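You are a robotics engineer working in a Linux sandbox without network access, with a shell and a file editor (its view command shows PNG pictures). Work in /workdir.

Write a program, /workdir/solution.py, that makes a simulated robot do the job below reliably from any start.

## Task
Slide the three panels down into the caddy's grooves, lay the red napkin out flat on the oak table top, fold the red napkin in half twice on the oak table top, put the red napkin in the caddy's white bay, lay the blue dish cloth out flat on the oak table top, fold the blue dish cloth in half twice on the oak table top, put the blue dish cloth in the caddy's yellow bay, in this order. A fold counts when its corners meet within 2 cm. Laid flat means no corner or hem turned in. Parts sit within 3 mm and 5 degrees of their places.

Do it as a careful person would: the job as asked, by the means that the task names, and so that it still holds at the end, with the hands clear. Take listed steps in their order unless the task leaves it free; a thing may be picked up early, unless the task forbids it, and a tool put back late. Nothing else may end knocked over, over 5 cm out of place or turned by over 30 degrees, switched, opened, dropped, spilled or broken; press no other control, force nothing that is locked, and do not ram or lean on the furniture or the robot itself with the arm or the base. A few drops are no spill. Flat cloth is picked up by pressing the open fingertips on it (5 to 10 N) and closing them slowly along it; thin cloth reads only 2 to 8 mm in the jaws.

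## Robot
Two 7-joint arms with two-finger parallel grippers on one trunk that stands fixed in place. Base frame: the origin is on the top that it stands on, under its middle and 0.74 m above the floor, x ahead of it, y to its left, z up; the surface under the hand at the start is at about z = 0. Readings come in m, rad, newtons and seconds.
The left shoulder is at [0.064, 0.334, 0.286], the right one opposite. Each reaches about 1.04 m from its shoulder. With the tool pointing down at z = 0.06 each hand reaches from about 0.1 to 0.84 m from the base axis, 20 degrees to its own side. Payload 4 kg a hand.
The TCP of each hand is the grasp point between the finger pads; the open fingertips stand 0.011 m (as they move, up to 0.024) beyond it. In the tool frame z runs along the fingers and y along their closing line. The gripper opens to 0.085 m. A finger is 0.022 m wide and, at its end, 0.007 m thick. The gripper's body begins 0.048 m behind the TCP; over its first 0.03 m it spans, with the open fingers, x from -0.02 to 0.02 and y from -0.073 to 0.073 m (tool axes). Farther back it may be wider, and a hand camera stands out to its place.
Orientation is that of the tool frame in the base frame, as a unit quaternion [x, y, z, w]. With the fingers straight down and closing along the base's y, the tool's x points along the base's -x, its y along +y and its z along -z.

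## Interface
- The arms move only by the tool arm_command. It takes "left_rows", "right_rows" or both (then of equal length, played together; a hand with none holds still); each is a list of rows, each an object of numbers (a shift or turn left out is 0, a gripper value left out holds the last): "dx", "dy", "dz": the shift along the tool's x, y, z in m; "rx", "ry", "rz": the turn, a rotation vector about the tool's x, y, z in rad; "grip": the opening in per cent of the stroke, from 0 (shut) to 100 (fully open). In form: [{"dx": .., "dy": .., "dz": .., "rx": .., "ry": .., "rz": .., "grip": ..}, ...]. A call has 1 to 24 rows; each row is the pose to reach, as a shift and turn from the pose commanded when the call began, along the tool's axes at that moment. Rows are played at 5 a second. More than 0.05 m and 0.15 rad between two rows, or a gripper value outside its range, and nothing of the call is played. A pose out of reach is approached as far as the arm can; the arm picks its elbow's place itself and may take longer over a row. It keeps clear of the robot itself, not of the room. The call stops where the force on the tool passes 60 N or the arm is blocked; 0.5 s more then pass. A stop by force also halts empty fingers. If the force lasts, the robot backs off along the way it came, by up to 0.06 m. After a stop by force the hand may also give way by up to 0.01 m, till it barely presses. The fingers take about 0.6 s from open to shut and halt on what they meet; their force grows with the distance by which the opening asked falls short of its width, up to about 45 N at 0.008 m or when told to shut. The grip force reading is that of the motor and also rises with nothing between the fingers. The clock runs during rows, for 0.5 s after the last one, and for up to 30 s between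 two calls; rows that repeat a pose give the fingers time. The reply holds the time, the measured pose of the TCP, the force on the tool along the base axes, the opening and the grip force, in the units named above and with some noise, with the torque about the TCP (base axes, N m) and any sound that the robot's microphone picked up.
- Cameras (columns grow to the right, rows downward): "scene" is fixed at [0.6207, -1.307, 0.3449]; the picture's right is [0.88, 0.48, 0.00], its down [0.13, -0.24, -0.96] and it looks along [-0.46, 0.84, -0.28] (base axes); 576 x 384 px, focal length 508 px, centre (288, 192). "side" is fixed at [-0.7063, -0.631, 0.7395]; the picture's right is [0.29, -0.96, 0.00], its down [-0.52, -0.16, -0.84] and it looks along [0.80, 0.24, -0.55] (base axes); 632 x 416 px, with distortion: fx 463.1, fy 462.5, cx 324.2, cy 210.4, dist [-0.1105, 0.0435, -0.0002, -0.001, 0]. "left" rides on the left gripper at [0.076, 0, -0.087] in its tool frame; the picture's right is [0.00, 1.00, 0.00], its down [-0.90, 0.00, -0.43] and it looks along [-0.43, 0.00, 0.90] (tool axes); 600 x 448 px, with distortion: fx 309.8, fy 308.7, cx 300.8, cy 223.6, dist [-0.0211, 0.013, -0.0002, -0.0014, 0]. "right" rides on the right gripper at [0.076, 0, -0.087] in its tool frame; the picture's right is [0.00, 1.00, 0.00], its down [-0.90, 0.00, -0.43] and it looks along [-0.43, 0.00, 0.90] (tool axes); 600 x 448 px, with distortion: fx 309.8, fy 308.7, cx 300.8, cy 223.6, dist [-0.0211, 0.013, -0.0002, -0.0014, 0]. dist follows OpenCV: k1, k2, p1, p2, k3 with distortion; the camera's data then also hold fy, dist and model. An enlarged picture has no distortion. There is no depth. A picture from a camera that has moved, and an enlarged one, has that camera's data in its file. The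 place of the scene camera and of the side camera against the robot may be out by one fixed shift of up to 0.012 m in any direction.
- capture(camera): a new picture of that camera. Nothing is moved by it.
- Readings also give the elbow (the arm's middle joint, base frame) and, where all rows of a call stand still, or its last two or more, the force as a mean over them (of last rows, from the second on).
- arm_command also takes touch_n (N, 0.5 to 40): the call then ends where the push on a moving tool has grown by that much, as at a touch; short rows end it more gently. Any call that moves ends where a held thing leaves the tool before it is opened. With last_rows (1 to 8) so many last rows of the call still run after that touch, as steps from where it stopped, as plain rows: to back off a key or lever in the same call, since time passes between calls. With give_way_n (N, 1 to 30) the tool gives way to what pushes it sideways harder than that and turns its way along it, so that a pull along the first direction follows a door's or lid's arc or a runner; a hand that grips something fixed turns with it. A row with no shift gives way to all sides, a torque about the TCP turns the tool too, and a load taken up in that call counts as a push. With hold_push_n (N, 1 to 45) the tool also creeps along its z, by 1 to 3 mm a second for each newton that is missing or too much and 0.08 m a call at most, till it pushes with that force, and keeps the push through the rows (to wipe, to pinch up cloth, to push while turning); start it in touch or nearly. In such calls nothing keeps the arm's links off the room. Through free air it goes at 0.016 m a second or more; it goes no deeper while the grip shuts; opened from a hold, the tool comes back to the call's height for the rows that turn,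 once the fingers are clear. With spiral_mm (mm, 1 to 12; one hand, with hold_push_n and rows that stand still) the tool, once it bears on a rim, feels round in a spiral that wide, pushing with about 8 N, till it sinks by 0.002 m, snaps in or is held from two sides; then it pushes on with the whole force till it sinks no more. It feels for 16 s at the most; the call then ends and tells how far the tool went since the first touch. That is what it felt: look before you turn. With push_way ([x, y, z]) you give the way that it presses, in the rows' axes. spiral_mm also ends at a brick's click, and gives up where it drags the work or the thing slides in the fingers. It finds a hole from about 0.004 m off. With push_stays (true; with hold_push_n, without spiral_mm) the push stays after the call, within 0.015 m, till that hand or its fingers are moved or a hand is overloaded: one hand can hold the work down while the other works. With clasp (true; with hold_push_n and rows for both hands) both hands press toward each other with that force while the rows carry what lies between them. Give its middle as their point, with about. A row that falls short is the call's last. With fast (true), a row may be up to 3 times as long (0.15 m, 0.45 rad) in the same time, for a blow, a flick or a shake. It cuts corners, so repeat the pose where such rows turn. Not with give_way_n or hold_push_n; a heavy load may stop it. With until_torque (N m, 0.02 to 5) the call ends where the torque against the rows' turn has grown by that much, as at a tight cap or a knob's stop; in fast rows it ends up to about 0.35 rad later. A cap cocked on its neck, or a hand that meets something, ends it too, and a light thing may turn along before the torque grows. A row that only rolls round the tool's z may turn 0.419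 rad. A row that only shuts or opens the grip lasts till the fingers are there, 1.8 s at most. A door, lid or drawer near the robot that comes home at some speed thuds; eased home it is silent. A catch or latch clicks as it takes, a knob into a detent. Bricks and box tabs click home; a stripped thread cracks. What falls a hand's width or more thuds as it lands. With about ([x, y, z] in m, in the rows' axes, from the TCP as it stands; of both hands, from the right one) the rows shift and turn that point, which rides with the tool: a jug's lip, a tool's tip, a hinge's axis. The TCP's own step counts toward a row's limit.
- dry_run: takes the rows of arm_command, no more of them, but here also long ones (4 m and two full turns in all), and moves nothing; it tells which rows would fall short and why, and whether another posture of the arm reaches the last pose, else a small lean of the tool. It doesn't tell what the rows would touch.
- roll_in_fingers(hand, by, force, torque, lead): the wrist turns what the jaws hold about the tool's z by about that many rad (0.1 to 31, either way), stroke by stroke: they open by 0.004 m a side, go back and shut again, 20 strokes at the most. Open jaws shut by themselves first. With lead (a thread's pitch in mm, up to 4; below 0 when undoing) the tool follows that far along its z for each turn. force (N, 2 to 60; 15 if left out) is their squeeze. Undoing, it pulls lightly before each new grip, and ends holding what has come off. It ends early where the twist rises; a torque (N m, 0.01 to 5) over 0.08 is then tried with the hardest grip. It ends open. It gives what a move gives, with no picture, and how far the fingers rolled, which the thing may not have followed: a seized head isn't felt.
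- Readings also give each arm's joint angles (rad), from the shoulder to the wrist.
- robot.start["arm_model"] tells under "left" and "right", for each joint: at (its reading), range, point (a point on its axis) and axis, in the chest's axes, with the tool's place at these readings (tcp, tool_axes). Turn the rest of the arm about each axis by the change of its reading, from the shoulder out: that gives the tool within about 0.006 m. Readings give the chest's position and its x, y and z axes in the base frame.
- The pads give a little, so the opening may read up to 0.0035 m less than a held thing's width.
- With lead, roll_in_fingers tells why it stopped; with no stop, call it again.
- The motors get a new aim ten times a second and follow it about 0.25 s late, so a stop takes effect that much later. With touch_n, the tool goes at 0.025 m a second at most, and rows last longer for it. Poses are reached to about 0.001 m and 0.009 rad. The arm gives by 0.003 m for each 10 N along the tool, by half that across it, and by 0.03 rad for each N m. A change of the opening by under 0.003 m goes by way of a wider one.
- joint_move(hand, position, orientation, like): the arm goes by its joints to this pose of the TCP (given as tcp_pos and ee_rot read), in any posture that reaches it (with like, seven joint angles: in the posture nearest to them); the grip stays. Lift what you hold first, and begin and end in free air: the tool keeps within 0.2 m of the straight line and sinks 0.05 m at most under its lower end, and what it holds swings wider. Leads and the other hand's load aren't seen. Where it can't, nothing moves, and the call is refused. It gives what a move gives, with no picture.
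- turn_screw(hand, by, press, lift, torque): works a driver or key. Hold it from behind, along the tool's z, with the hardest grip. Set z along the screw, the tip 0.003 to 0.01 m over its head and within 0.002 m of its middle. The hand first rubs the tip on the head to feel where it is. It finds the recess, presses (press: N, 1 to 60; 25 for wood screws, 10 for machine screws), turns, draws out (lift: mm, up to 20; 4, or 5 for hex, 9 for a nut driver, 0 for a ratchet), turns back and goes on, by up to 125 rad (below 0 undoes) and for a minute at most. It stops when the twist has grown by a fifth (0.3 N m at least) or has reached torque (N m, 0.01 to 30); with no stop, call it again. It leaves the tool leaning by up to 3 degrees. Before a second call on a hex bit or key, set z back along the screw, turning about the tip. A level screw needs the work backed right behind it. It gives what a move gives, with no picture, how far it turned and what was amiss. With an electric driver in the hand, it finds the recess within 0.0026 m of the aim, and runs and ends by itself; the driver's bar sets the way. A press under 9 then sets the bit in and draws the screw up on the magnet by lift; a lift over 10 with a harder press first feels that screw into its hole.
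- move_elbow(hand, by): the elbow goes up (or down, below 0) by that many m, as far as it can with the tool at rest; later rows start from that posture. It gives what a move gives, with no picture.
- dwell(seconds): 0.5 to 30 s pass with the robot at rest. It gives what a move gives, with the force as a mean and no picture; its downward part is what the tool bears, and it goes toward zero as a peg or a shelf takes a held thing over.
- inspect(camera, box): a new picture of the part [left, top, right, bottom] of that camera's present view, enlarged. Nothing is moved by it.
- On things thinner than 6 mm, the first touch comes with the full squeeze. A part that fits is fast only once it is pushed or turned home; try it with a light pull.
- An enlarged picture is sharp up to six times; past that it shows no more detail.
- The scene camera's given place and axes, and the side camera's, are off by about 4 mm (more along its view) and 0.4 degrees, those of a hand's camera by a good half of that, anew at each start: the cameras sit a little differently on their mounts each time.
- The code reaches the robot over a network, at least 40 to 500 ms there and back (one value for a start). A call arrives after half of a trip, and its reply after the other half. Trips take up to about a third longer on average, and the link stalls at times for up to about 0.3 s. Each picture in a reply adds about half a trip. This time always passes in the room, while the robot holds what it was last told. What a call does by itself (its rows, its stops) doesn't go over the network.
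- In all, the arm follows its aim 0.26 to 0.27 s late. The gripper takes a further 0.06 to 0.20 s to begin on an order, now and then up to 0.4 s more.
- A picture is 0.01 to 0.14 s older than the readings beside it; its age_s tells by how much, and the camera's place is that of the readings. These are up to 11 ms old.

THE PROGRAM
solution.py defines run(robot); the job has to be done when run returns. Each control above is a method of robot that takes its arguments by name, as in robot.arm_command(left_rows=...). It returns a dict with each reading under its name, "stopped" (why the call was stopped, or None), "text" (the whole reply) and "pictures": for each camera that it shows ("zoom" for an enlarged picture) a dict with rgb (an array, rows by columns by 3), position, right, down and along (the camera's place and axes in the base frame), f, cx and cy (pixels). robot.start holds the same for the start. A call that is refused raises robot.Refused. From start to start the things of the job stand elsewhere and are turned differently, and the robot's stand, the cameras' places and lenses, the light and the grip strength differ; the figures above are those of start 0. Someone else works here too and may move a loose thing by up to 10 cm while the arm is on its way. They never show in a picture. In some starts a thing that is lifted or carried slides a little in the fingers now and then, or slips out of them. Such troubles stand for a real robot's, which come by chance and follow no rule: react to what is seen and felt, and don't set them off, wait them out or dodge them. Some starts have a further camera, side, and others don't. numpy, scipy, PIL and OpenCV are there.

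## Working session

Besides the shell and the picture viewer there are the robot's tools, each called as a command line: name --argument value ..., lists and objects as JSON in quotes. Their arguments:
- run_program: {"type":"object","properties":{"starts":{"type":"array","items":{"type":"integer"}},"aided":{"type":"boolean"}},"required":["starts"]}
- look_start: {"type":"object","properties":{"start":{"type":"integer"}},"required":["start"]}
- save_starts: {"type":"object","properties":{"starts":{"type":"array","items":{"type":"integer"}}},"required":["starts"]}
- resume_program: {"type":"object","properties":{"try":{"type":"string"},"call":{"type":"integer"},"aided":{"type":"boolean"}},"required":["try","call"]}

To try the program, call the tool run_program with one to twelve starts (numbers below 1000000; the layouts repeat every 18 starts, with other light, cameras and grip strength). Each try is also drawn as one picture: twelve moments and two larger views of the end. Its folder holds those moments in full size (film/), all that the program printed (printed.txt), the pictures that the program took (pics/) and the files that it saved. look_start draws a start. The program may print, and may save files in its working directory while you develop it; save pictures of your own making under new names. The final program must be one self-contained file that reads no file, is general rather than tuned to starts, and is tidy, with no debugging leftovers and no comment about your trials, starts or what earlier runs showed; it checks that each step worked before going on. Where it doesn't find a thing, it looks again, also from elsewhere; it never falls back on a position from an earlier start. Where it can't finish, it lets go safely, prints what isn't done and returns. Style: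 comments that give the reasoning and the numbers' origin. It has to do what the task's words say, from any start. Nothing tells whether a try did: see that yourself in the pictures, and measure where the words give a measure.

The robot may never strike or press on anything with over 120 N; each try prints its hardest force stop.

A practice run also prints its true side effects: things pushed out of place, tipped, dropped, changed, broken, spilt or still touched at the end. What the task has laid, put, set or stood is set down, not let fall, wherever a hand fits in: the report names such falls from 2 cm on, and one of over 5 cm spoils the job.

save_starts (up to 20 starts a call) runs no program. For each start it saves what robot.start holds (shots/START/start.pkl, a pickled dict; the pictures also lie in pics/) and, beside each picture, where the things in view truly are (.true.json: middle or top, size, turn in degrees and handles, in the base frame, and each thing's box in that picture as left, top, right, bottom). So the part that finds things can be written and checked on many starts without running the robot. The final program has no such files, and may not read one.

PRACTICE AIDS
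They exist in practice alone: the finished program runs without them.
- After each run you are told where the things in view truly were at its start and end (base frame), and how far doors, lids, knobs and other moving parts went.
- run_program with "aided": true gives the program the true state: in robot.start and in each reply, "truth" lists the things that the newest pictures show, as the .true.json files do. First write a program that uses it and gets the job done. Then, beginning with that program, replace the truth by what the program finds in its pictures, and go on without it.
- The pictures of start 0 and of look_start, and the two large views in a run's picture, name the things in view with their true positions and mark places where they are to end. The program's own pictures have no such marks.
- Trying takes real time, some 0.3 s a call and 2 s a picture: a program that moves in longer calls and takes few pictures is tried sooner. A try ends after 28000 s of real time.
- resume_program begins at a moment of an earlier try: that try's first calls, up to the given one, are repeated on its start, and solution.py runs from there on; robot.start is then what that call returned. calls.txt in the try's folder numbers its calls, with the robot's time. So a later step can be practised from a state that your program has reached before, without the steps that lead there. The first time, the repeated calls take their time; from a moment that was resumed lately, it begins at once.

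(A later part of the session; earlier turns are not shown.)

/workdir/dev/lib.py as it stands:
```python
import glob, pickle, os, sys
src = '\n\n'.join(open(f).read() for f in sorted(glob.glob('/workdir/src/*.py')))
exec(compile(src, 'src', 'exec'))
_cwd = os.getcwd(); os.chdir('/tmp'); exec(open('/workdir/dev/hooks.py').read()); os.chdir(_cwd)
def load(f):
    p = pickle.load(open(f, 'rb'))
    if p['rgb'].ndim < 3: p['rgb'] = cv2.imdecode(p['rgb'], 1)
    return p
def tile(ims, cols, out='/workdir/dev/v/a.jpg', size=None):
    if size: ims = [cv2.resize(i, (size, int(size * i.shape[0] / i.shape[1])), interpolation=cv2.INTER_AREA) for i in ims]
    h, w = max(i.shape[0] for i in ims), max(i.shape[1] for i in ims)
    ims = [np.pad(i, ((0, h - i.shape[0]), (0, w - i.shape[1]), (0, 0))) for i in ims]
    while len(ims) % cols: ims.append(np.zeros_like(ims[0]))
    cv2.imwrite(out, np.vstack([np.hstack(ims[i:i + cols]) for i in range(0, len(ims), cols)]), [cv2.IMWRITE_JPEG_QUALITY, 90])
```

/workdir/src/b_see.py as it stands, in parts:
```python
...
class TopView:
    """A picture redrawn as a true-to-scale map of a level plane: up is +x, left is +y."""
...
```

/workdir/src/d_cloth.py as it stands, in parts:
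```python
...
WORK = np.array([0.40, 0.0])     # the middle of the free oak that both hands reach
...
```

run_program --starts '[0,1,2,3,4,5,6,7,8,9,10,11]'

```text
start 0: the program ran to its end; ended at 392 s after 156 calls; force stops 0; side effects: none; picture: runs/009_start0/film.png
truly, at the start (base frame, m): linen caddy middle [0.188, -0.547, 0.02], turned -83.0 degrees; caddy panel middle [0.091, -0.759, 0.043], turned -19.0 degrees; caddy panel middle [0.076, -0.802, 0.043], turned -19.0 degrees; caddy panel middle [0.061, -0.846, 0.043], turned -19.0 degrees; red napkin middle [0.369, 0.272, 0.014]; oak table top top [0.33, -0.28, 0.0], turned 90.0 degrees; caddy's white bay top [0.091, -0.56, 0.008], turned -83.0 degrees; blue dish cloth middle [0.403, -0.829, 0.019]; caddy's yellow bay top [0.285, -0.535, 0.008], turned -83.0 degrees
truly, at the end (base frame, m): linen caddy middle [0.188, -0.547, 0.02], turned -83.0 degrees; caddy panel middle [0.091, -0.759, 0.043], turned -19.0 degrees; caddy panel middle [0.076, -0.802, 0.043], turned -19.0 degrees; caddy panel middle [0.061, -0.846, 0.043], turned -19.0 degrees; red napkin middle [0.402, -0.026, 0.015]; oak table top top [0.33, -0.28, 0.0], turned 90.0 degrees; caddy's white bay top [0.091, -0.56, 0.008], turned -83.0 degrees; blue dish cloth middle [0.403, -0.829, 0.019]; caddy's yellow bay top [0.285, -0.535, 0.008], turned -83.0 degrees
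truly, parts that move: white praline box right side turns from 90 (shut) to 0 (open) degrees: 0 at the start, 0 to 0 on the way, 0 at the end; white praline box right front ear turns from 90 (shut) to 0 (open) degrees: -0 at the start, -0 to -0 on the way, -0 at the end; door lever turns from 0 (shut) to 40 (open) degrees: -0 at the start, -0 to -0 on the way, -0 at the end

start 1: the program ran to its end; ended at 411 s after 159 calls; force stops 0; side effects: none; picture: runs/009_start1/film.png
truly, at the start (base frame, m): linen caddy middle [0.19, -0.547, 0.02], turned -84.0 degrees; caddy panel middle [0.091, -0.776, 0.043], turned 9.0 degrees; caddy panel middle [0.098, -0.821, 0.043], turned 9.0 degrees; caddy panel middle [0.105, -0.867, 0.043], turned 9.0 degrees; red napkin middle [0.362, 0.302, 0.015]; oak table top top [0.33, -0.28, 0.0], turned 90.0 degrees; caddy's white bay top [0.093, -0.557, 0.008], turned -84.0 degrees; blue dish cloth middle [0.375, -0.843, 0.019]; caddy's yellow bay top [0.287, -0.537, 0.008], turned -84.0 degrees
truly, at the end (base frame, m): linen caddy middle [0.19, -0.547, 0.02], turned -84.0 degrees; caddy panel middle [0.091, -0.776, 0.043], turned 9.0 degrees; caddy panel middle [0.098, -0.821, 0.043], turned 9.0 degrees; caddy panel middle [0.105, -0.867, 0.043], turned 9.0 degrees; red napkin middle [0.362, 0.302, 0.015]; oak table top top [0.33, -0.28, 0.0], turned 90.0 degrees; caddy's white bay top [0.093, -0.557, 0.008], turned -84.0 degrees; blue dish cloth middle [0.382, -0.053, 0.014]; caddy's yellow bay top [0.287, -0.537, 0.008], turned -84.0 degrees
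truly, parts that move: door lever turns from 0 (shut) to 40 (open) degrees: -0 at the start, -0 to -0 on the way, -0 at the end

start 2: the program ran to its end; ended at 370 s after 163 calls; force stops 0; side effects: none; picture: runs/009_start2/film.png
truly, at the start (base frame, m): linen caddy middle [0.203, -0.557, 0.02], turned -81.0 degrees; caddy panel middle [0.105, -0.768, 0.043], turned -2.0 degrees; caddy panel middle [0.104, -0.814, 0.043], turned -2.0 degrees; caddy panel middle [0.102, -0.86, 0.043], turned -2.0 degrees; red napkin middle [0.389, 0.311, 0.014]; oak table top top [0.33, -0.28, 0.0], turned 90.0 degrees; caddy's white bay top [0.106, -0.572, 0.008], turned -81.0 degrees; blue dish cloth middle [0.337, -0.821, 0.017]; caddy's yellow bay top [0.299, -0.543, 0.008], turned -81.0 degrees; slotted stand middle [0.104, -0.814, 0.012], turned -92.0 degrees
truly, at the end (base frame, m): linen caddy middle [0.203, -0.557, 0.02], turned -81.0 degrees; caddy panel middle [0.105, -0.768, 0.043], turned -2.0 degrees; caddy panel middle [0.104, -0.814, 0.043], turned -2.0 degrees; caddy panel middle [0.102, -0.86, 0.043], turned -2.0 degrees; red napkin middle [0.379, -0.039, 0.01]; oak table top top [0.33, -0.28, 0.0], turned 90.0 degrees; caddy's white bay top [0.106, -0.572, 0.008], turned -81.0 degrees; blue dish cloth middle [0.337, -0.821, 0.017]; caddy's yellow bay top [0.299, -0.543, 0.008], turned -81.0 degrees
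truly, parts that move: white praline box front wall turns from 90 (shut) to 0 (open) degrees: -0 at the start, -0 to -0 on the way, -0 at the end; white praline box wall top turns from 90 (shut) to 0 (open) degrees: -0 at the start, -0 to -0 on the way, -0 at the end; white praline box inner wall turns from 90 (shut) to 0 (open) degrees: 0 at the start, 0 to 0 on the way, 0 at the end; white praline box right front ear turns from 90 (shut) to 0 (open) degrees: -0 at the start, -0 to -0 on the way, -0 at the end; white praline box right side turns from 90 (shut) to 0 (open) degrees: 0 at the start, 0 to 0 on the way, 0 at the end

start 3: the program ran to its end; ended at 487 s after 202 calls; force stops 0; side effects: none; picture: runs/009_start3/film.png
truly, at the start (base frame, m): linen caddy middle [0.165, -0.546, 0.02], turned -90.0 degrees; caddy panel middle [0.071, -0.73, 0.043], turned 18.0 degrees; caddy panel middle [0.085, -0.774, 0.043], turned 18.0 degrees; caddy panel middle [0.099, -0.818, 0.043], turned 18.0 degrees; red napkin middle [0.329, 0.259, 0.014]; oak table top top [0.33, -0.23, 0.0], turned 90.0 degrees; caddy's white bay top [0.068, -0.547, 0.008], turned -90.0 degrees; blue dish cloth middle [0.364, -0.823, 0.017]; caddy's yellow bay top [0.263, -0.546, 0.008], turned -90.0 degrees
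truly, at the end (base frame, m): linen caddy middle [0.165, -0.546, 0.02], turned -90.0 degrees; caddy panel middle [0.071, -0.73, 0.043], turned 18.0 degrees; caddy panel middle [0.085, -0.774, 0.043], turned 18.0 degrees; caddy panel middle [0.099, -0.818, 0.043], turned 18.0 degrees; red napkin middle [0.329, 0.259, 0.014]; oak table top top [0.33, -0.23, 0.0], turned 90.0 degrees; caddy's white bay top [0.068, -0.547, 0.008], turned -90.0 degrees; blue dish cloth middle [0.397, -0.046, 0.014]; caddy's yellow bay top [0.263, -0.546, 0.008], turned -90.0 degrees
truly, parts that move: door lever turns from 0 (shut) to 40 (open) degrees: -0 at the start, -0 to -0 on the way, -0 at the end; white praline box right front ear turns from 90 (shut) to 0 (open) degrees: -0 at the start, -0 to -0 on the way, -0 at the end; white praline box right side turns from 90 (shut) to 0 (open) degrees: 0 at the start, 0 to 0 on the way, 0 at the end; white praline box right back ear turns from 90 (shut) to 0 (open) degrees: 0 at the start, 0 to 0 on the way, 0 at the end

start 4: the program ran to its end; ended at 368 s after 146 calls; force stops 0; side effects: none; picture: runs/009_start4/film.png
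truly, at the start (base frame, m): linen caddy middle [0.175, -0.536, 0.02], turned -83.0 degrees; caddy panel middle [0.088, -0.745, 0.043], turned -21.0 degrees; caddy panel middle [0.071, -0.788, 0.043], turned -21.0 degrees; caddy panel middle [0.054, -0.831, 0.043], turned -21.0 degrees; red napkin middle [0.37, 0.282, 0.018]; oak table top top [0.33, -0.28, 0.0], turned 90.0 degrees; caddy's white bay top [0.078, -0.548, 0.008], turned -83.0 degrees; blue dish cloth middle [0.343, -0.813, 0.019]; caddy's yellow bay top [0.272, -0.523, 0.008], turned -83.0 degrees
truly, at the end (base frame, m): linen caddy middle [0.175, -0.536, 0.02], turned -83.0 degrees; caddy panel middle [0.088, -0.745, 0.043], turned -21.0 degrees; caddy panel middle [0.071, -0.788, 0.043], turned -21.0 degrees; caddy panel middle [0.054, -0.831, 0.043], turned -21.0 degrees; red napkin middle [0.372, -0.031, 0.01]; oak table top top [0.33, -0.28, 0.0], turned 90.0 degrees; caddy's white bay top [0.078, -0.548, 0.008], turned -83.0 degrees; blue dish cloth middle [0.343, -0.813, 0.019]; caddy's yellow bay top [0.272, -0.523, 0.008], turned -83.0 degrees
truly, parts that move: white praline box front wall turns from 90 (shut) to 0 (open) degrees: -0 at the start, -0 to -0 on the way, -0 at the end; white praline box inner wall turns from 90 (shut) to 0 (open) degrees: 0 at the start, 0 to 0 on the way, 0 at the end; white praline box wall top turns from 90 (shut) to 0 (open) degrees: -0 at the start, -0 to -0 on the way, -0 at the end; white praline box back wall turns from 90 (shut) to 0 (open) degrees: -0 at the start, -0 to -0 on the way, -0 at the end; white praline box right front ear turns from 90 (shut) to 0 (open) degrees: -0 at the start, -0 to -0 on the way, -0 at the end; white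 praline box right side turns from 90 (shut) to 0 (open) degrees: 0 at the start, 0 to 0 on the way, 0 at the end

start 5: the program ran to its end; ended at 45 s after 16 calls; force stops 0; side effects: none; picture: runs/009_start5/film.png
truly, at the start (base frame, m): linen caddy middle [0.187, -0.562, 0.02], turned -96.0 degrees; caddy panel middle [0.079, -0.748, 0.043], turned 7.0 degrees; caddy panel middle [0.084, -0.794, 0.043], turned 7.0 degrees; caddy panel middle [0.089, -0.84, 0.043], turned 7.0 degrees; red napkin middle [0.417, 0.29, 0.013]; oak table top top [0.33, -0.28, 0.0], turned 90.0 degrees; caddy's white bay top [0.09, -0.551, 0.008], turned -96.0 degrees; blue dish cloth middle [0.31, -0.805, 0.022]; caddy's yellow bay top [0.284, -0.573, 0.008], turned -96.0 degrees
truly, at the end (base frame, m): linen caddy middle [0.187, -0.562, 0.02], turned -96.0 degrees; caddy panel middle [0.079, -0.748, 0.043], turned 7.0 degrees; caddy panel middle [0.084, -0.794, 0.043], turned 7.0 degrees; caddy panel middle [0.089, -0.84, 0.043], turned 7.0 degrees; red napkin middle [0.417, 0.29, 0.013]; oak table top top [0.33, -0.28, 0.0], turned 90.0 degrees; caddy's white bay top [0.09, -0.551, 0.008], turned -96.0 degrees; blue dish cloth middle [0.391, -0.056, 0.006]; caddy's yellow bay top [0.284, -0.573, 0.008], turned -96.0 degrees
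truly, parts that move: door lever turns from 0 (shut) to 40 (open) degrees: -0 at the start, -0 to -0 on the way, -0 at the end
EXC AttributeError: 'Cloth' object has no attribute 'centre'

start 6: the program ran to its end; ended at 478 s after 172 calls; force stops 0; side effects: none; picture: runs/009_start6/film.png
truly, at the start (base frame, m): linen caddy middle [0.198, -0.524, 0.02], turned -83.0 degrees; caddy panel middle [0.097, -0.75, 0.043], turned -6.0 degrees; caddy panel middle [0.092, -0.795, 0.043], turned -6.0 degrees; caddy panel middle [0.087, -0.841, 0.043], turned -6.0 degrees; red napkin middle [0.336, 0.238, 0.016]; oak table top top [0.33, -0.28, 0.0], turned 90.0 degrees; caddy's white bay top [0.102, -0.536, 0.008], turned -83.0 degrees; blue dish cloth middle [0.331, -0.828, 0.02]; caddy's yellow bay top [0.295, -0.512, 0.008], turned -83.0 degrees
truly, at the end (base frame, m): linen caddy middle [0.198, -0.524, 0.02], turned -83.0 degrees; caddy panel middle [0.097, -0.75, 0.043], turned -6.0 degrees; caddy panel middle [0.092, -0.795, 0.043], turned -6.0 degrees; caddy panel middle [0.087, -0.841, 0.043], turned -6.0 degrees; red napkin middle [0.498, 0.03, 0.007]; oak table top top [0.33, -0.28, 0.0], turned 90.0 degrees; caddy's white bay top [0.102, -0.536, 0.008], turned -83.0 degrees; blue dish cloth middle [0.331, -0.828, 0.02]; caddy's yellow bay top [0.295, -0.512, 0.008], turned -83.0 degrees
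truly, parts that move: white praline box front wall turns from 90 (shut) to 0 (open) degrees: -0 at the start, -0 to -0 on the way, -0 at the end; white praline box inner wall turns from 90 (shut) to 0 (open) degrees: 0 at the start, 0 to 0 on the way, 0 at the end; white praline box wall top turns from 90 (shut) to 0 (open) degrees: -0 at the start, -0 to -0 on the way, -0 at the end; white praline box right front ear turns from 90 (shut) to 0 (open) degrees: -0 at the start, -0 to -0 on the way, -0 at the end; white praline box right side turns from 90 (shut) to 0 (open) degrees: 0 at the start, 0 to 0 on the way, 0 at the end; white praline box back wall turns from 90 (shut) to 0 (open) degrees: -0 at the start, -0 to -0 on the way, -0 at the end

start 7: the program ran to its end; ended at 394 s after 167 calls; force stops 0; side effects: none; picture: runs/009_start7/film.png
truly, at the start (base frame, m): linen caddy middle [0.2, -0.545, 0.02], turned -90.0 degrees; caddy panel middle [0.069, -0.743, 0.043], turned 7.0 degrees; caddy panel middle [0.075, -0.789, 0.043], turned 7.0 degrees; caddy panel middle [0.081, -0.834, 0.043], turned 7.0 degrees; red napkin middle [0.372, 0.271, 0.013]; oak table top top [0.33, -0.28, 0.0], turned 90.0 degrees; caddy's white bay top [0.103, -0.544, 0.008], turned -90.0 degrees; blue dish cloth middle [0.347, -0.847, 0.022]; caddy's yellow bay top [0.298, -0.545, 0.008], turned -90.0 degrees
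truly, at the end (base frame, m): linen caddy middle [0.2, -0.545, 0.02], turned -90.0 degrees; caddy panel middle [0.069, -0.743, 0.043], turned 7.0 degrees; caddy panel middle [0.075, -0.789, 0.043], turned 7.0 degrees; caddy panel middle [0.081, -0.834, 0.043], turned 7.0 degrees; red napkin middle [0.372, 0.271, 0.013]; oak table top top [0.33, -0.28, 0.0], turned 90.0 degrees; caddy's white bay top [0.103, -0.544, 0.008], turned -90.0 degrees; blue dish cloth middle [0.383, -0.048, 0.014]; caddy's yellow bay top [0.298, -0.545, 0.008], turned -90.0 degrees
truly, parts that move: door lever turns from 0 (shut) to 40 (open) degrees: -0 at the start, -0 to -0 on the way, -0 at the end

start 8: the program ran to its end; ended at 484 s after 201 calls; force stops 0; side effects: none; picture: runs/009_start8/film.png
truly, at the start (base frame, m): linen caddy middle [0.185, -0.554, 0.02], turned -88.0 degrees; caddy panel middle [0.076, -0.759, 0.043], turned 9.0 degrees; caddy panel middle [0.083, -0.804, 0.043], turned 9.0 degrees; caddy panel middle [0.091, -0.85, 0.043], turned 9.0 degrees; red napkin middle [0.335, 0.287, 0.014]; oak table top top [0.33, -0.28, 0.0], turned 90.0 degrees; caddy's white bay top [0.088, -0.558, 0.008], turned -88.0 degrees; blue dish cloth middle [0.362, -0.831, 0.015]; caddy's yellow bay top [0.283, -0.55, 0.008], turned -88.0 degrees
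truly, at the end (base frame, m): linen caddy middle [0.185, -0.554, 0.02], turned -88.0 degrees; caddy panel middle [0.076, -0.759, 0.043], turned 9.0 degrees; caddy panel middle [0.083, -0.804, 0.043], turned 9.0 degrees; caddy panel middle [0.091, -0.85, 0.043], turned 9.0 degrees; red napkin middle [0.372, -0.007, 0.011]; oak table top top [0.33, -0.28, 0.0], turned 90.0 degrees; caddy's white bay top [0.088, -0.558, 0.008], turned -88.0 degrees; blue dish cloth middle [0.362, -0.831, 0.015]; caddy's yellow bay top [0.283, -0.55, 0.008], turned -88.0 degrees
truly, parts that move: white praline box front wall turns from 90 (shut) to 0 (open) degrees: -0 at the start, -0 to -0 on the way, -0 at the end; door lever turns from 0 (shut) to 40 (open) degrees: -0 at the start, -0 to -0 on the way, -0 at the end; white praline box wall top turns from 90 (shut) to 0 (open) degrees: -0 at the start, -0 to -0 on the way, -0 at the end; white praline box right front ear turns from 90 (shut) to 0 (open) degrees: -0 at the start, -0 to -0 on the way, -0 at the end; white praline box inner wall turns from 90 (shut) to 0 (open) degrees: 0 at the start, 0 to 0 on the way, 0 at the end; white praline box right side turns from 90 (shut) to 0 (open) degrees: 0 at the start, 0 to 0 on the way, 0 at the end

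start 9: the program ran to its end; ended at 347 s after 141 calls; force stops 0; side effects: none; picture: runs/009_start9/film.png
truly, at the start (base frame, m): linen caddy middle [0.173, -0.564, 0.02], turned -86.0 degrees; caddy panel middle [0.054, -0.779, 0.043], turned 1.0 degrees; caddy panel middle [0.055, -0.825, 0.043], turned 1.0 degrees; caddy panel middle [0.056, -0.871, 0.043], turned 1.0 degrees; red napkin middle [0.415, 0.24, 0.015]; oak table top top [0.33, -0.28, 0.0], turned 90.0 degrees; caddy's white bay top [0.076, -0.571, 0.008], turned -86.0 degrees; blue dish cloth middle [0.315, -0.845, 0.018]; caddy's yellow bay top [0.271, -0.558, 0.008], turned -86.0 degrees
truly, at the end (base frame, m): linen caddy middle [0.173, -0.564, 0.02], turned -86.0 degrees; caddy panel middle [0.054, -0.779, 0.043], turned 1.0 degrees; caddy panel middle [0.055, -0.825, 0.043], turned 1.0 degrees; caddy panel middle [0.056, -0.871, 0.043], turned 1.0 degrees; red napkin middle [0.415, 0.24, 0.015]; oak table top top [0.33, -0.28, 0.0], turned 90.0 degrees; caddy's white bay top [0.076, -0.571, 0.008], turned -86.0 degrees; blue dish cloth middle [0.369, -0.025, 0.01]; caddy's yellow bay top [0.271, -0.558, 0.008], turned -86.0 degrees
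truly, parts that move: door lever turns from 0 (shut) to 40 (open) degrees: -0 at the start, -0 to -0 on the way, -0 at the end

start 10: the program ran to its end; ended at 430 s after 180 calls; force stops 0; side effects: none; picture: runs/009_start10/film.png
truly, at the start (base frame, m): linen caddy middle [0.192, -0.543, 0.02], turned -89.0 degrees; caddy panel middle [0.09, -0.777, 0.043], turned -13.0 degrees; caddy panel middle [0.08, -0.822, 0.043], turned -13.0 degrees; caddy panel middle [0.069, -0.867, 0.043], turned -13.0 degrees; red napkin middle [0.359, 0.245, 0.013]; oak table top top [0.33, -0.28, 0.0], turned 90.0 degrees; caddy's white bay top [0.095, -0.545, 0.008], turned -89.0 degrees; blue dish cloth middle [0.346, -0.815, 0.021]; caddy's yellow bay top [0.29, -0.542, 0.008], turned -89.0 degrees
truly, at the end (base frame, m): linen caddy middle [0.192, -0.543, 0.02], turned -89.0 degrees; caddy panel middle [0.09, -0.777, 0.043], turned -13.0 degrees; caddy panel middle [0.08, -0.822, 0.043], turned -13.0 degrees; caddy panel middle [0.069, -0.867, 0.043], turned -13.0 degrees; red napkin middle [0.36, -0.01, 0.016]; oak table top top [0.33, -0.28, 0.0], turned 90.0 degrees; caddy's white bay top [0.095, -0.545, 0.008], turned -89.0 degrees; blue dish cloth middle [0.346, -0.815, 0.021]; caddy's yellow bay top [0.29, -0.542, 0.008], turned -89.0 degrees
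truly, parts that move: white praline box right front ear turns from 90 (shut) to 0 (open) degrees: -0 at the start, -0 to -0 on the way, -0 at the end; white praline box front wall turns from 90 (shut) to 0 (open) degrees: -0 at the start, -0 to -0 on the way, -0 at the end; white praline box wall top turns from 90 (shut) to 0 (open) degrees: -0 at the start, -0 to -0 on the way, -0 at the end; white praline box right side turns from 90 (shut) to 0 (open) degrees: 0 at the start, 0 to 0 on the way, 0 at the end; white praline box inner wall turns from 90 (shut) to 0 (open) degrees: 0 at the start, 0 to 0 on the way, 0 at the end; door lever turns from 0 (shut) to 40 (open) degrees: -0 at the start, -0 to -0 on the way, -0 at the end

start 11: the program ran to its end; ended at 610 s after 218 calls; force stops 0; side effects: none; picture: runs/009_start11/film.png
truly, at the start (base frame, m): linen caddy middle [0.185, -0.557, 0.02], turned -88.0 degrees; caddy panel middle [0.09, -0.786, 0.043], turned -17.0 degrees; caddy panel middle [0.076, -0.83, 0.043], turned -17.0 degrees; caddy panel middle [0.062, -0.874, 0.043], turned -17.0 degrees; red napkin middle [0.364, 0.289, 0.015]; oak table top top [0.33, -0.28, 0.0], turned 90.0 degrees; caddy's white bay top [0.087, -0.561, 0.008], turned -88.0 degrees; blue dish cloth middle [0.391, -0.848, 0.019]; caddy's yellow bay top [0.282, -0.554, 0.008], turned -88.0 degrees
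truly, at the end (base frame, m): linen caddy middle [0.185, -0.557, 0.02], turned -88.0 degrees; caddy panel middle [0.09, -0.786, 0.043], turned -17.0 degrees; caddy panel middle [0.076, -0.83, 0.043], turned -17.0 degrees; caddy panel middle [0.062, -0.874, 0.043], turned -17.0 degrees; red napkin middle [0.364, 0.289, 0.015]; oak table top top [0.33, -0.28, 0.0], turned 90.0 degrees; caddy's white bay top [0.087, -0.561, 0.008], turned -88.0 degrees; blue dish cloth middle [0.421, -0.05, 0.014]; caddy's yellow bay top [0.282, -0.554, 0.008], turned -88.0 degrees
truly, parts that move: door lever turns from 0 (shut) to 40 (open) degrees: -0 at the start, -0 to -0 on the way, -0 at the end; white praline box right side turns from 90 (shut) to 0 (open) degrees: 0 at the start, 0 to 0 on the way, 0 at the end; white praline box front wall turns from 90 (shut) to 0 (open) degrees: -0 at the start, -0 to -0 on the way, -0 at the end; white praline box wall top turns from 90 (shut) to 0 (open) degrees: -0 at the start, -0 to -0 on the way, -0 at the end; white praline box inner wall turns from 90 (shut) to 0 (open) degrees: 0 at the start, 0 to 0 on the way, 0 at the end; white praline box right front ear turns from 90 (shut) to 0 (open) degrees: -0 at the start, -0 to -0 on the way, -0 at the end; white praline box back wall turns from 90 (shut) to 0 (open) degrees: -0 at the start, -0 to -0 on the way, -0 at the end
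```

```bash
cd /workdir; cat runs/009_start*/log.txt | grep "RESULT" | sed 's/^#[0-9]* t=[0-9]* RESULT //' | sort | awk '{k=$1; $1=""; a[k]=a[k] ";" $0} END{for(k in a) print k, a[k]}' | tr -d "'" | sed 's/area //g'; for s in 0 1 2 3 4 5 6 7 8 9 10 11; do grep -h "TROUBLE" runs/009_start$s/log.txt | cut -c1-110 | sed "s/^/$s /"; done; ls runs/009_start5; python3 - <<'E'
import sys; sys.path.insert(0,'dev')
from lib import *
rows=[]
for v in ('Dsaw','Ssaw','Spoa','Ppoa','Bpoa','Spull','Dlean','Dpull'):
    r=[]
    for f in sorted(glob.glob(f'runs/009_start*/x*_g_{v}.jpg'))[:8]:
        s=int(f.split('start')[1].split('/')[0]); pic=load(f.replace('/x','/p').replace('.jpg','.pkl'))
        im=TopView(pic,WORK-[0,0.04*(s%2)],0.185,scale=0.0015).rgb[:,:,::-1].copy(); cv2.putText(im,'%d %s %s'%(s,os.path.basename(f)[1:4],v),(3,15),0,0.5,(0,255,255),1); r.append(im)
    rows+=r+[np.zeros_like(r[0])]*(8-len(r))
tile(rows,8)
E
```

```text
Dsaw ; [11, 15] 734; [11, 22] 723; [13, 14] 731; [25, 3] 710; [9, 12] 763; [9, 18] 729
Dlean ; [0, 12] 676; [14, 2] 770; [15, 11] 730; [23, 14] 728; [25, 5] 700; [28, 15] 709; [30, 21] 720; [4, 34] 695; [8, 25] 729
Ssaw ; [10, 4] 767; [15, 1] 723; [5, 5] 732; [6, 23] 621; [7, 7] 753
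Spoa ; [-0, 4] 735; [-15, 19] 610; [3, 19] 709; [4, 1] 734; [7, 25] 726
Ppoa ; [3, 6] 736; [35, 0] 669; [4, 4] 758
Dpull ; [13, -3] 743; [13, 11] 712; [9, 2] 707
Bpoa ; None 652; None 673; [7, 13] 697
0 #107 t=256 TROUBLE a pinch missed
0 #116 t=283 TROUBLE a pinch missed
1 #54 t=134 TROUBLE a pinch missed
1 #71 t=180 TROUBLE the arms would meet
1 #106 t=265 TROUBLE the arms would meet
2 #69 t=161 TROUBLE the arms would meet
3 #74 t=186 TROUBLE the arms would meet
3 #84 t=216 TROUBLE a pinch missed
3 #119 t=284 TROUBLE the arms would meet
4 #47 t=133 TROUBLE a pinch missed
4 #62 t=173 TROUBLE the arms would meet
4 #96 t=252 TROUBLE the arms would meet
5 #11 t=34 TROUBLE stopped in row 20 (right hand): the held thing left the tool; the commanded pose is now the m
6 #74 t=183 TROUBLE stopped in row 12 (right hand): the held thing left the tool; the commanded pose is now the 
6 #133 t=357 TROUBLE the arms would meet
6 #144 t=394 TROUBLE stopped in row 18 (right hand): the held thing left the tool; the commanded pose is now the
7 #8 t=22 TROUBLE the pinch missed
7 #42 t=113 TROUBLE a pinch missed
8 #97 t=239 TROUBLE the arms would meet
8 #153 t=367 TROUBLE the arms would meet
9 #45 t=130 TROUBLE a pinch missed
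9 #82 t=218 TROUBLE the arms would meet
9 #132 t=332 TROUBLE a hand fell short
9 #138 t=345 TROUBLE the fold line is out of reach
10 #93 t=214 TROUBLE stopped in row 4 (right hand): the held thing left the tool; the commanded pose is now the m
11 #8 t=24 TROUBLE the pinch missed
11 #28 t=86 TROUBLE a pinch missed
11 #51 t=155 TROUBLE a pinch missed
11 #81 t=234 TROUBLE a pinch missed
11 #94 t=270 TROUBLE stopped in row 11 (right hand): the held thing left the tool; the commanded pose is now the 
11 #135 t=384 TROUBLE the arms would meet
calls.txt
film
film.png
log.txt
p001_first.pkl
p002_first.pkl
pics
printed.txt
solution.py
x001_first.jpg
x002_first.jpgTraceback (most recent call last):
  File "<stdin>", line 9, in <module>
IndexError: list index out of range
```

View /workdir/dev/v/a.jpg

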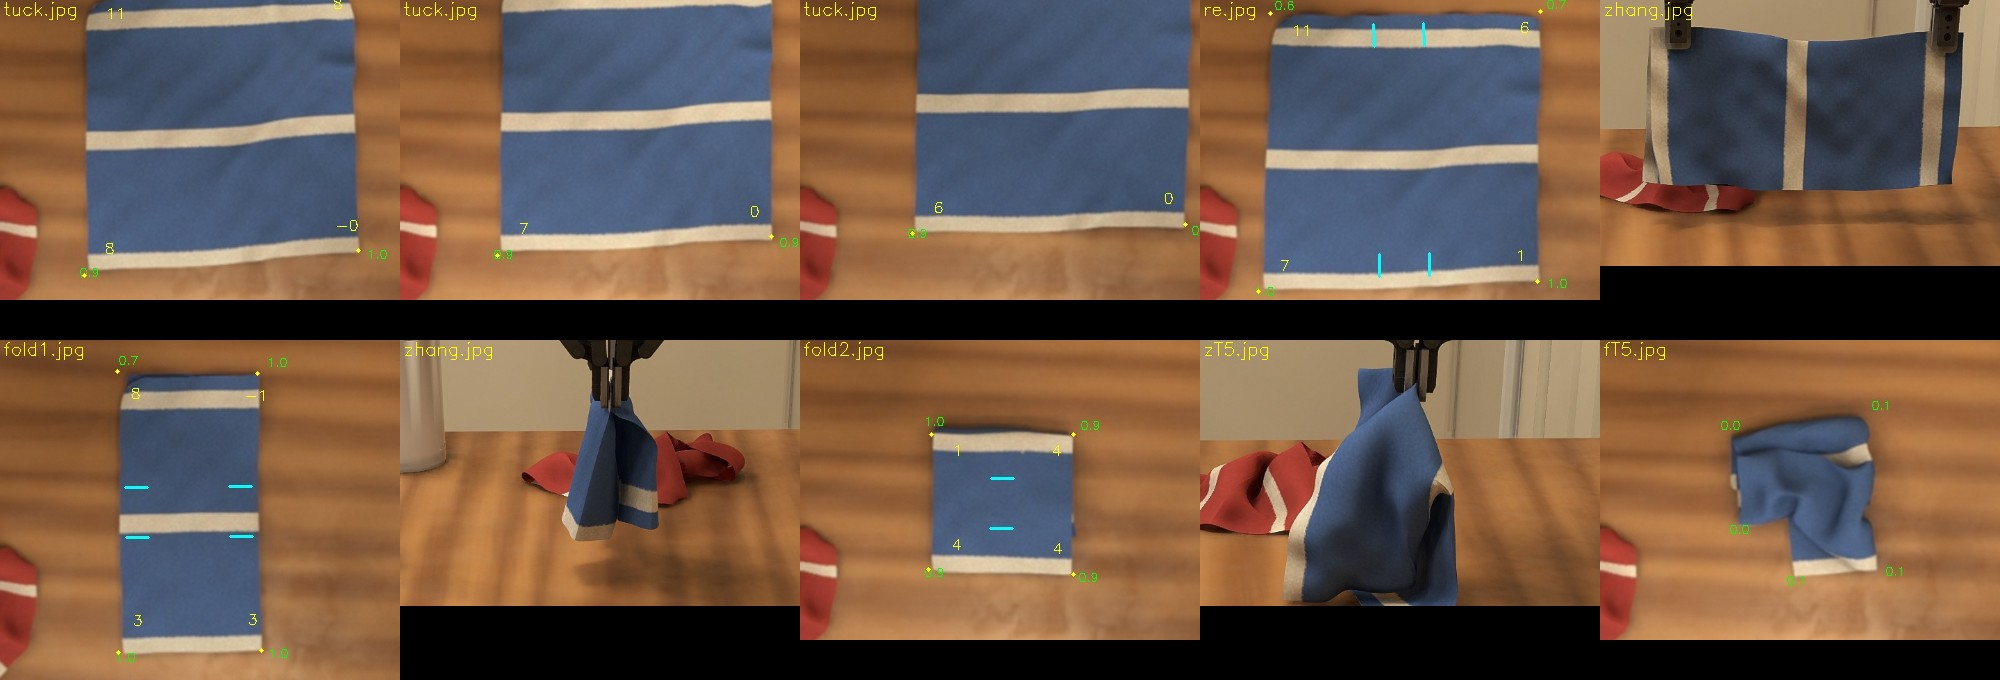

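```bash
cd /workdir && ls -la . src dev runs | head -150
```

```text
.:
total 84
drwxr-xr-x  8 agent agent  4096 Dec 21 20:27 .
drwxr-xr-x 22 root  root   4096 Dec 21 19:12 ..
drwxr-xr-x  3 agent agent  4096 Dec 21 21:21 dev
drwxr-xr-x  2 agent agent  4096 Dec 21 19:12 pics
drwxr-xr-x 62 agent agent  4096 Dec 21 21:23 runs
drwxr-xr-x 20 agent agent  4096 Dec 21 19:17 shots
-rw-r--r--  1 agent agent 46025 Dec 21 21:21 solution.py
drwxr-xr-x  2 agent agent  4096 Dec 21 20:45 src
drwxr-xr-x  3 agent agent  4096 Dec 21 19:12 start0

dev:
total 128
drwxr-xr-x 3 agent agent  4096 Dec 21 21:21 .
drwxr-xr-x 8 agent agent  4096 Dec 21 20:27 ..
-rw-r--r-- 1 agent agent  6526 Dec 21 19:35 base0.py
-rw-r--r-- 1 agent agent   814 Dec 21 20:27 build.py
-rw-r--r-- 1 agent agent 13906 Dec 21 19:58 cloth0.py
-rw-r--r-- 1 agent agent  1598 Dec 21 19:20 exp1.py
-rw-r--r-- 1 agent agent  3646 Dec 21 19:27 exp2.py
-rw-r--r-- 1 agent agent  1957 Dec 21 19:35 exp3.py
-rw-r--r-- 1 agent agent   730 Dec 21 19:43 exp4.py
-rw-r--r-- 1 agent agent  6161 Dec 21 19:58 exp5.py
-rw-r--r-- 1 agent agent  8099 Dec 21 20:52 exp6.py
-rw-r--r-- 1 agent agent  8843 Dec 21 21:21 exp7.py
-rw-r--r-- 1 agent agent   710 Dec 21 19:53 grid.py
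-rw-r--r-- 1 agent agent  3348 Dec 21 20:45 hooks.py
-rw-r--r-- 1 agent agent   895 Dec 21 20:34 lib.py
-rw-r--r-- 1 agent agent  2854 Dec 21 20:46 mock.py
-rw-r--r-- 1 agent agent   876 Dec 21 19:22 sheet.py
-rw-r--r-- 1 agent agent   948 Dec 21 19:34 t1.py
-rw-r--r-- 1 agent agent   781 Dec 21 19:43 t2.py
-rw-r--r-- 1 agent agent   426 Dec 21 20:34 t3.py
-rw-r--r-- 1 agent agent   736 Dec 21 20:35 t4.py
-rw-r--r-- 1 agent agent   994 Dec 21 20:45 t5.py
-rw-r--r-- 1 agent agent   848 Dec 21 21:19 t6.py
drwxr-xr-x 2 agent agent  4096 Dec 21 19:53 v

runs:
total 248
drwxr-xr-x 62 agent agent 4096 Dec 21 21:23 .
drwxr-xr-x  8 agent agent 4096 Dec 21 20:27 ..
drwxr-xr-x  4 agent agent 4096 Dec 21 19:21 002_start0
drwxr-xr-x  4 agent agent 4096 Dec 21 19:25 003_start0
drwxr-xr-x  4 agent agent 4096 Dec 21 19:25 003_start1
drwxr-xr-x  4 agent agent 4096 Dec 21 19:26 003_start2
drwxr-xr-x  4 agent agent 4096 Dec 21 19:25 003_start3
drwxr-xr-x  4 agent agent 4096 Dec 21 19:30 004_start0
drwxr-xr-x  4 agent agent 4096 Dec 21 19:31 004_start1
drwxr-xr-x  4 agent agent 4096 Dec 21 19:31 004_start12
drwxr-xr-x  4 agent agent 4096 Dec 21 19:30 004_start3
drwxr-xr-x  4 agent agent 4096 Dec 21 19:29 004_start7
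drwxr-xr-x  4 agent agent 4096 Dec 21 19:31 004_start9
drwxr-xr-x  4 agent agent 4096 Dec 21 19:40 005_start12
drwxr-xr-x  4 agent agent 4096 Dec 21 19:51 006_start0
drwxr-xr-x  4 agent agent 4096 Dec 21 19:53 006_start1
drwxr-xr-x  4 agent agent 4096 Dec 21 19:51 006_start10
drwxr-xr-x  4 agent agent 4096 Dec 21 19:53 006_start11
drwxr-xr-x  4 agent agent 4096 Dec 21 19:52 006_start12
drwxr-xr-x  4 agent agent 4096 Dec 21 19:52 006_start13
drwxr-xr-x  4 agent agent 4096 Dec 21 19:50 006_start2
drwxr-xr-x  4 agent agent 4096 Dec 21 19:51 006_start3
drwxr-xr-x  4 agent agent 4096 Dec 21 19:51 006_start4
drwxr-xr-x  4 agent agent 4096 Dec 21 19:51 006_start5
drwxr-xr-x  4 agent agent 4096 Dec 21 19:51 006_start6
drwxr-xr-x  4 agent agent 4096 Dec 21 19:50 006_start7
drwxr-xr-x  4 agent agent 4096 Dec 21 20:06 007_start0
drwxr-xr-x  4 agent agent 4096 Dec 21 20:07 007_start1
drwxr-xr-x  4 agent agent 4096 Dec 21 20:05 007_start10
drwxr-xr-x  4 agent agent 4096 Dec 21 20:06 007_start15
drwxr-xr-x  4 agent agent 4096 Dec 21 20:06 007_start2
drwxr-xr-x  4 agent agent 4096 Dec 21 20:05 007_start3
drwxr-xr-x  4 agent agent 4096 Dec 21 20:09 007_start4
drwxr-xr-x  4 agent agent 4096 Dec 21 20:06 007_start5
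drwxr-xr-x  4 agent agent 4096 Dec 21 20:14 007_start6
drwxr-xr-x  4 agent agent 4096 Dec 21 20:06 007_start7
drwxr-xr-x  4 agent agent 4096 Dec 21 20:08 007_start8
drwxr-xr-x  4 agent agent 4096 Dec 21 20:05 007_start9
drwxr-xr-x  4 agent agent 4096 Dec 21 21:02 008_start0
drwxr-xr-x  4 agent agent 4096 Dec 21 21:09 008_start1
drwxr-xr-x  4 agent agent 4096 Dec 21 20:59 008_start10
drwxr-xr-x  4 agent agent 4096 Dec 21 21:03 008_start11
drwxr-xr-x  4 agent agent 4096 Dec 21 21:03 008_start2
drwxr-xr-x  4 agent agent 4096 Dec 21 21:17 008_start3
drwxr-xr-x  4 agent agent 4096 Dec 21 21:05 008_start4
drwxr-xr-x  4 agent agent 4096 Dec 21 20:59 008_start5
drwxr-xr-x  4 agent agent 4096 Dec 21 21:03 008_start6
drwxr-xr-x  4 agent agent 4096 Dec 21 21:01 008_start7
drwxr-xr-x  4 agent agent 4096 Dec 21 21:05 008_start8
drwxr-xr-x  4 agent agent 4096 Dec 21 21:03 008_start9
drwxr-xr-x  4 agent agent 4096 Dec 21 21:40 009_start0
drwxr-xr-x  4 agent agent 4096 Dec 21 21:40 009_start1
drwxr-xr-x  4 agent agent 4096 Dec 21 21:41 009_start10
drwxr-xr-x  4 agent agent 4096 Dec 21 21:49 009_start11
drwxr-xr-x  4 agent agent 4096 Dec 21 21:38 009_start2
drwxr-xr-x  4 agent agent 4096 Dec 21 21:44 009_start3
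drwxr-xr-x  4 agent agent 4096 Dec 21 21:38 009_start4
drwxr-xr-x  4 agent agent 4096 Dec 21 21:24 009_start5
drwxr-xr-x  4 agent agent 4096 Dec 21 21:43 009_start6
drwxr-xr-x  4 agent agent 4096 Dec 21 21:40 009_start7
drwxr-xr-x  4 agent agent 4096 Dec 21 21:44 009_start8
drwxr-xr-x  4 agent agent 4096 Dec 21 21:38 009_start9

src:
total 44
drwxr-xr-x 2 agent agent  4096 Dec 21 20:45 .
drwxr-xr-x 8 agent agent  4096 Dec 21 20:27 ..
-rw-r--r-- 1 agent agent 11798 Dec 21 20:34 a_core.py
-rw-r--r-- 1 agent agent  9864 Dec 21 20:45 b_see.py
-rw-r--r-- 1 agent agent 11961 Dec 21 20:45 d_cloth.py
```

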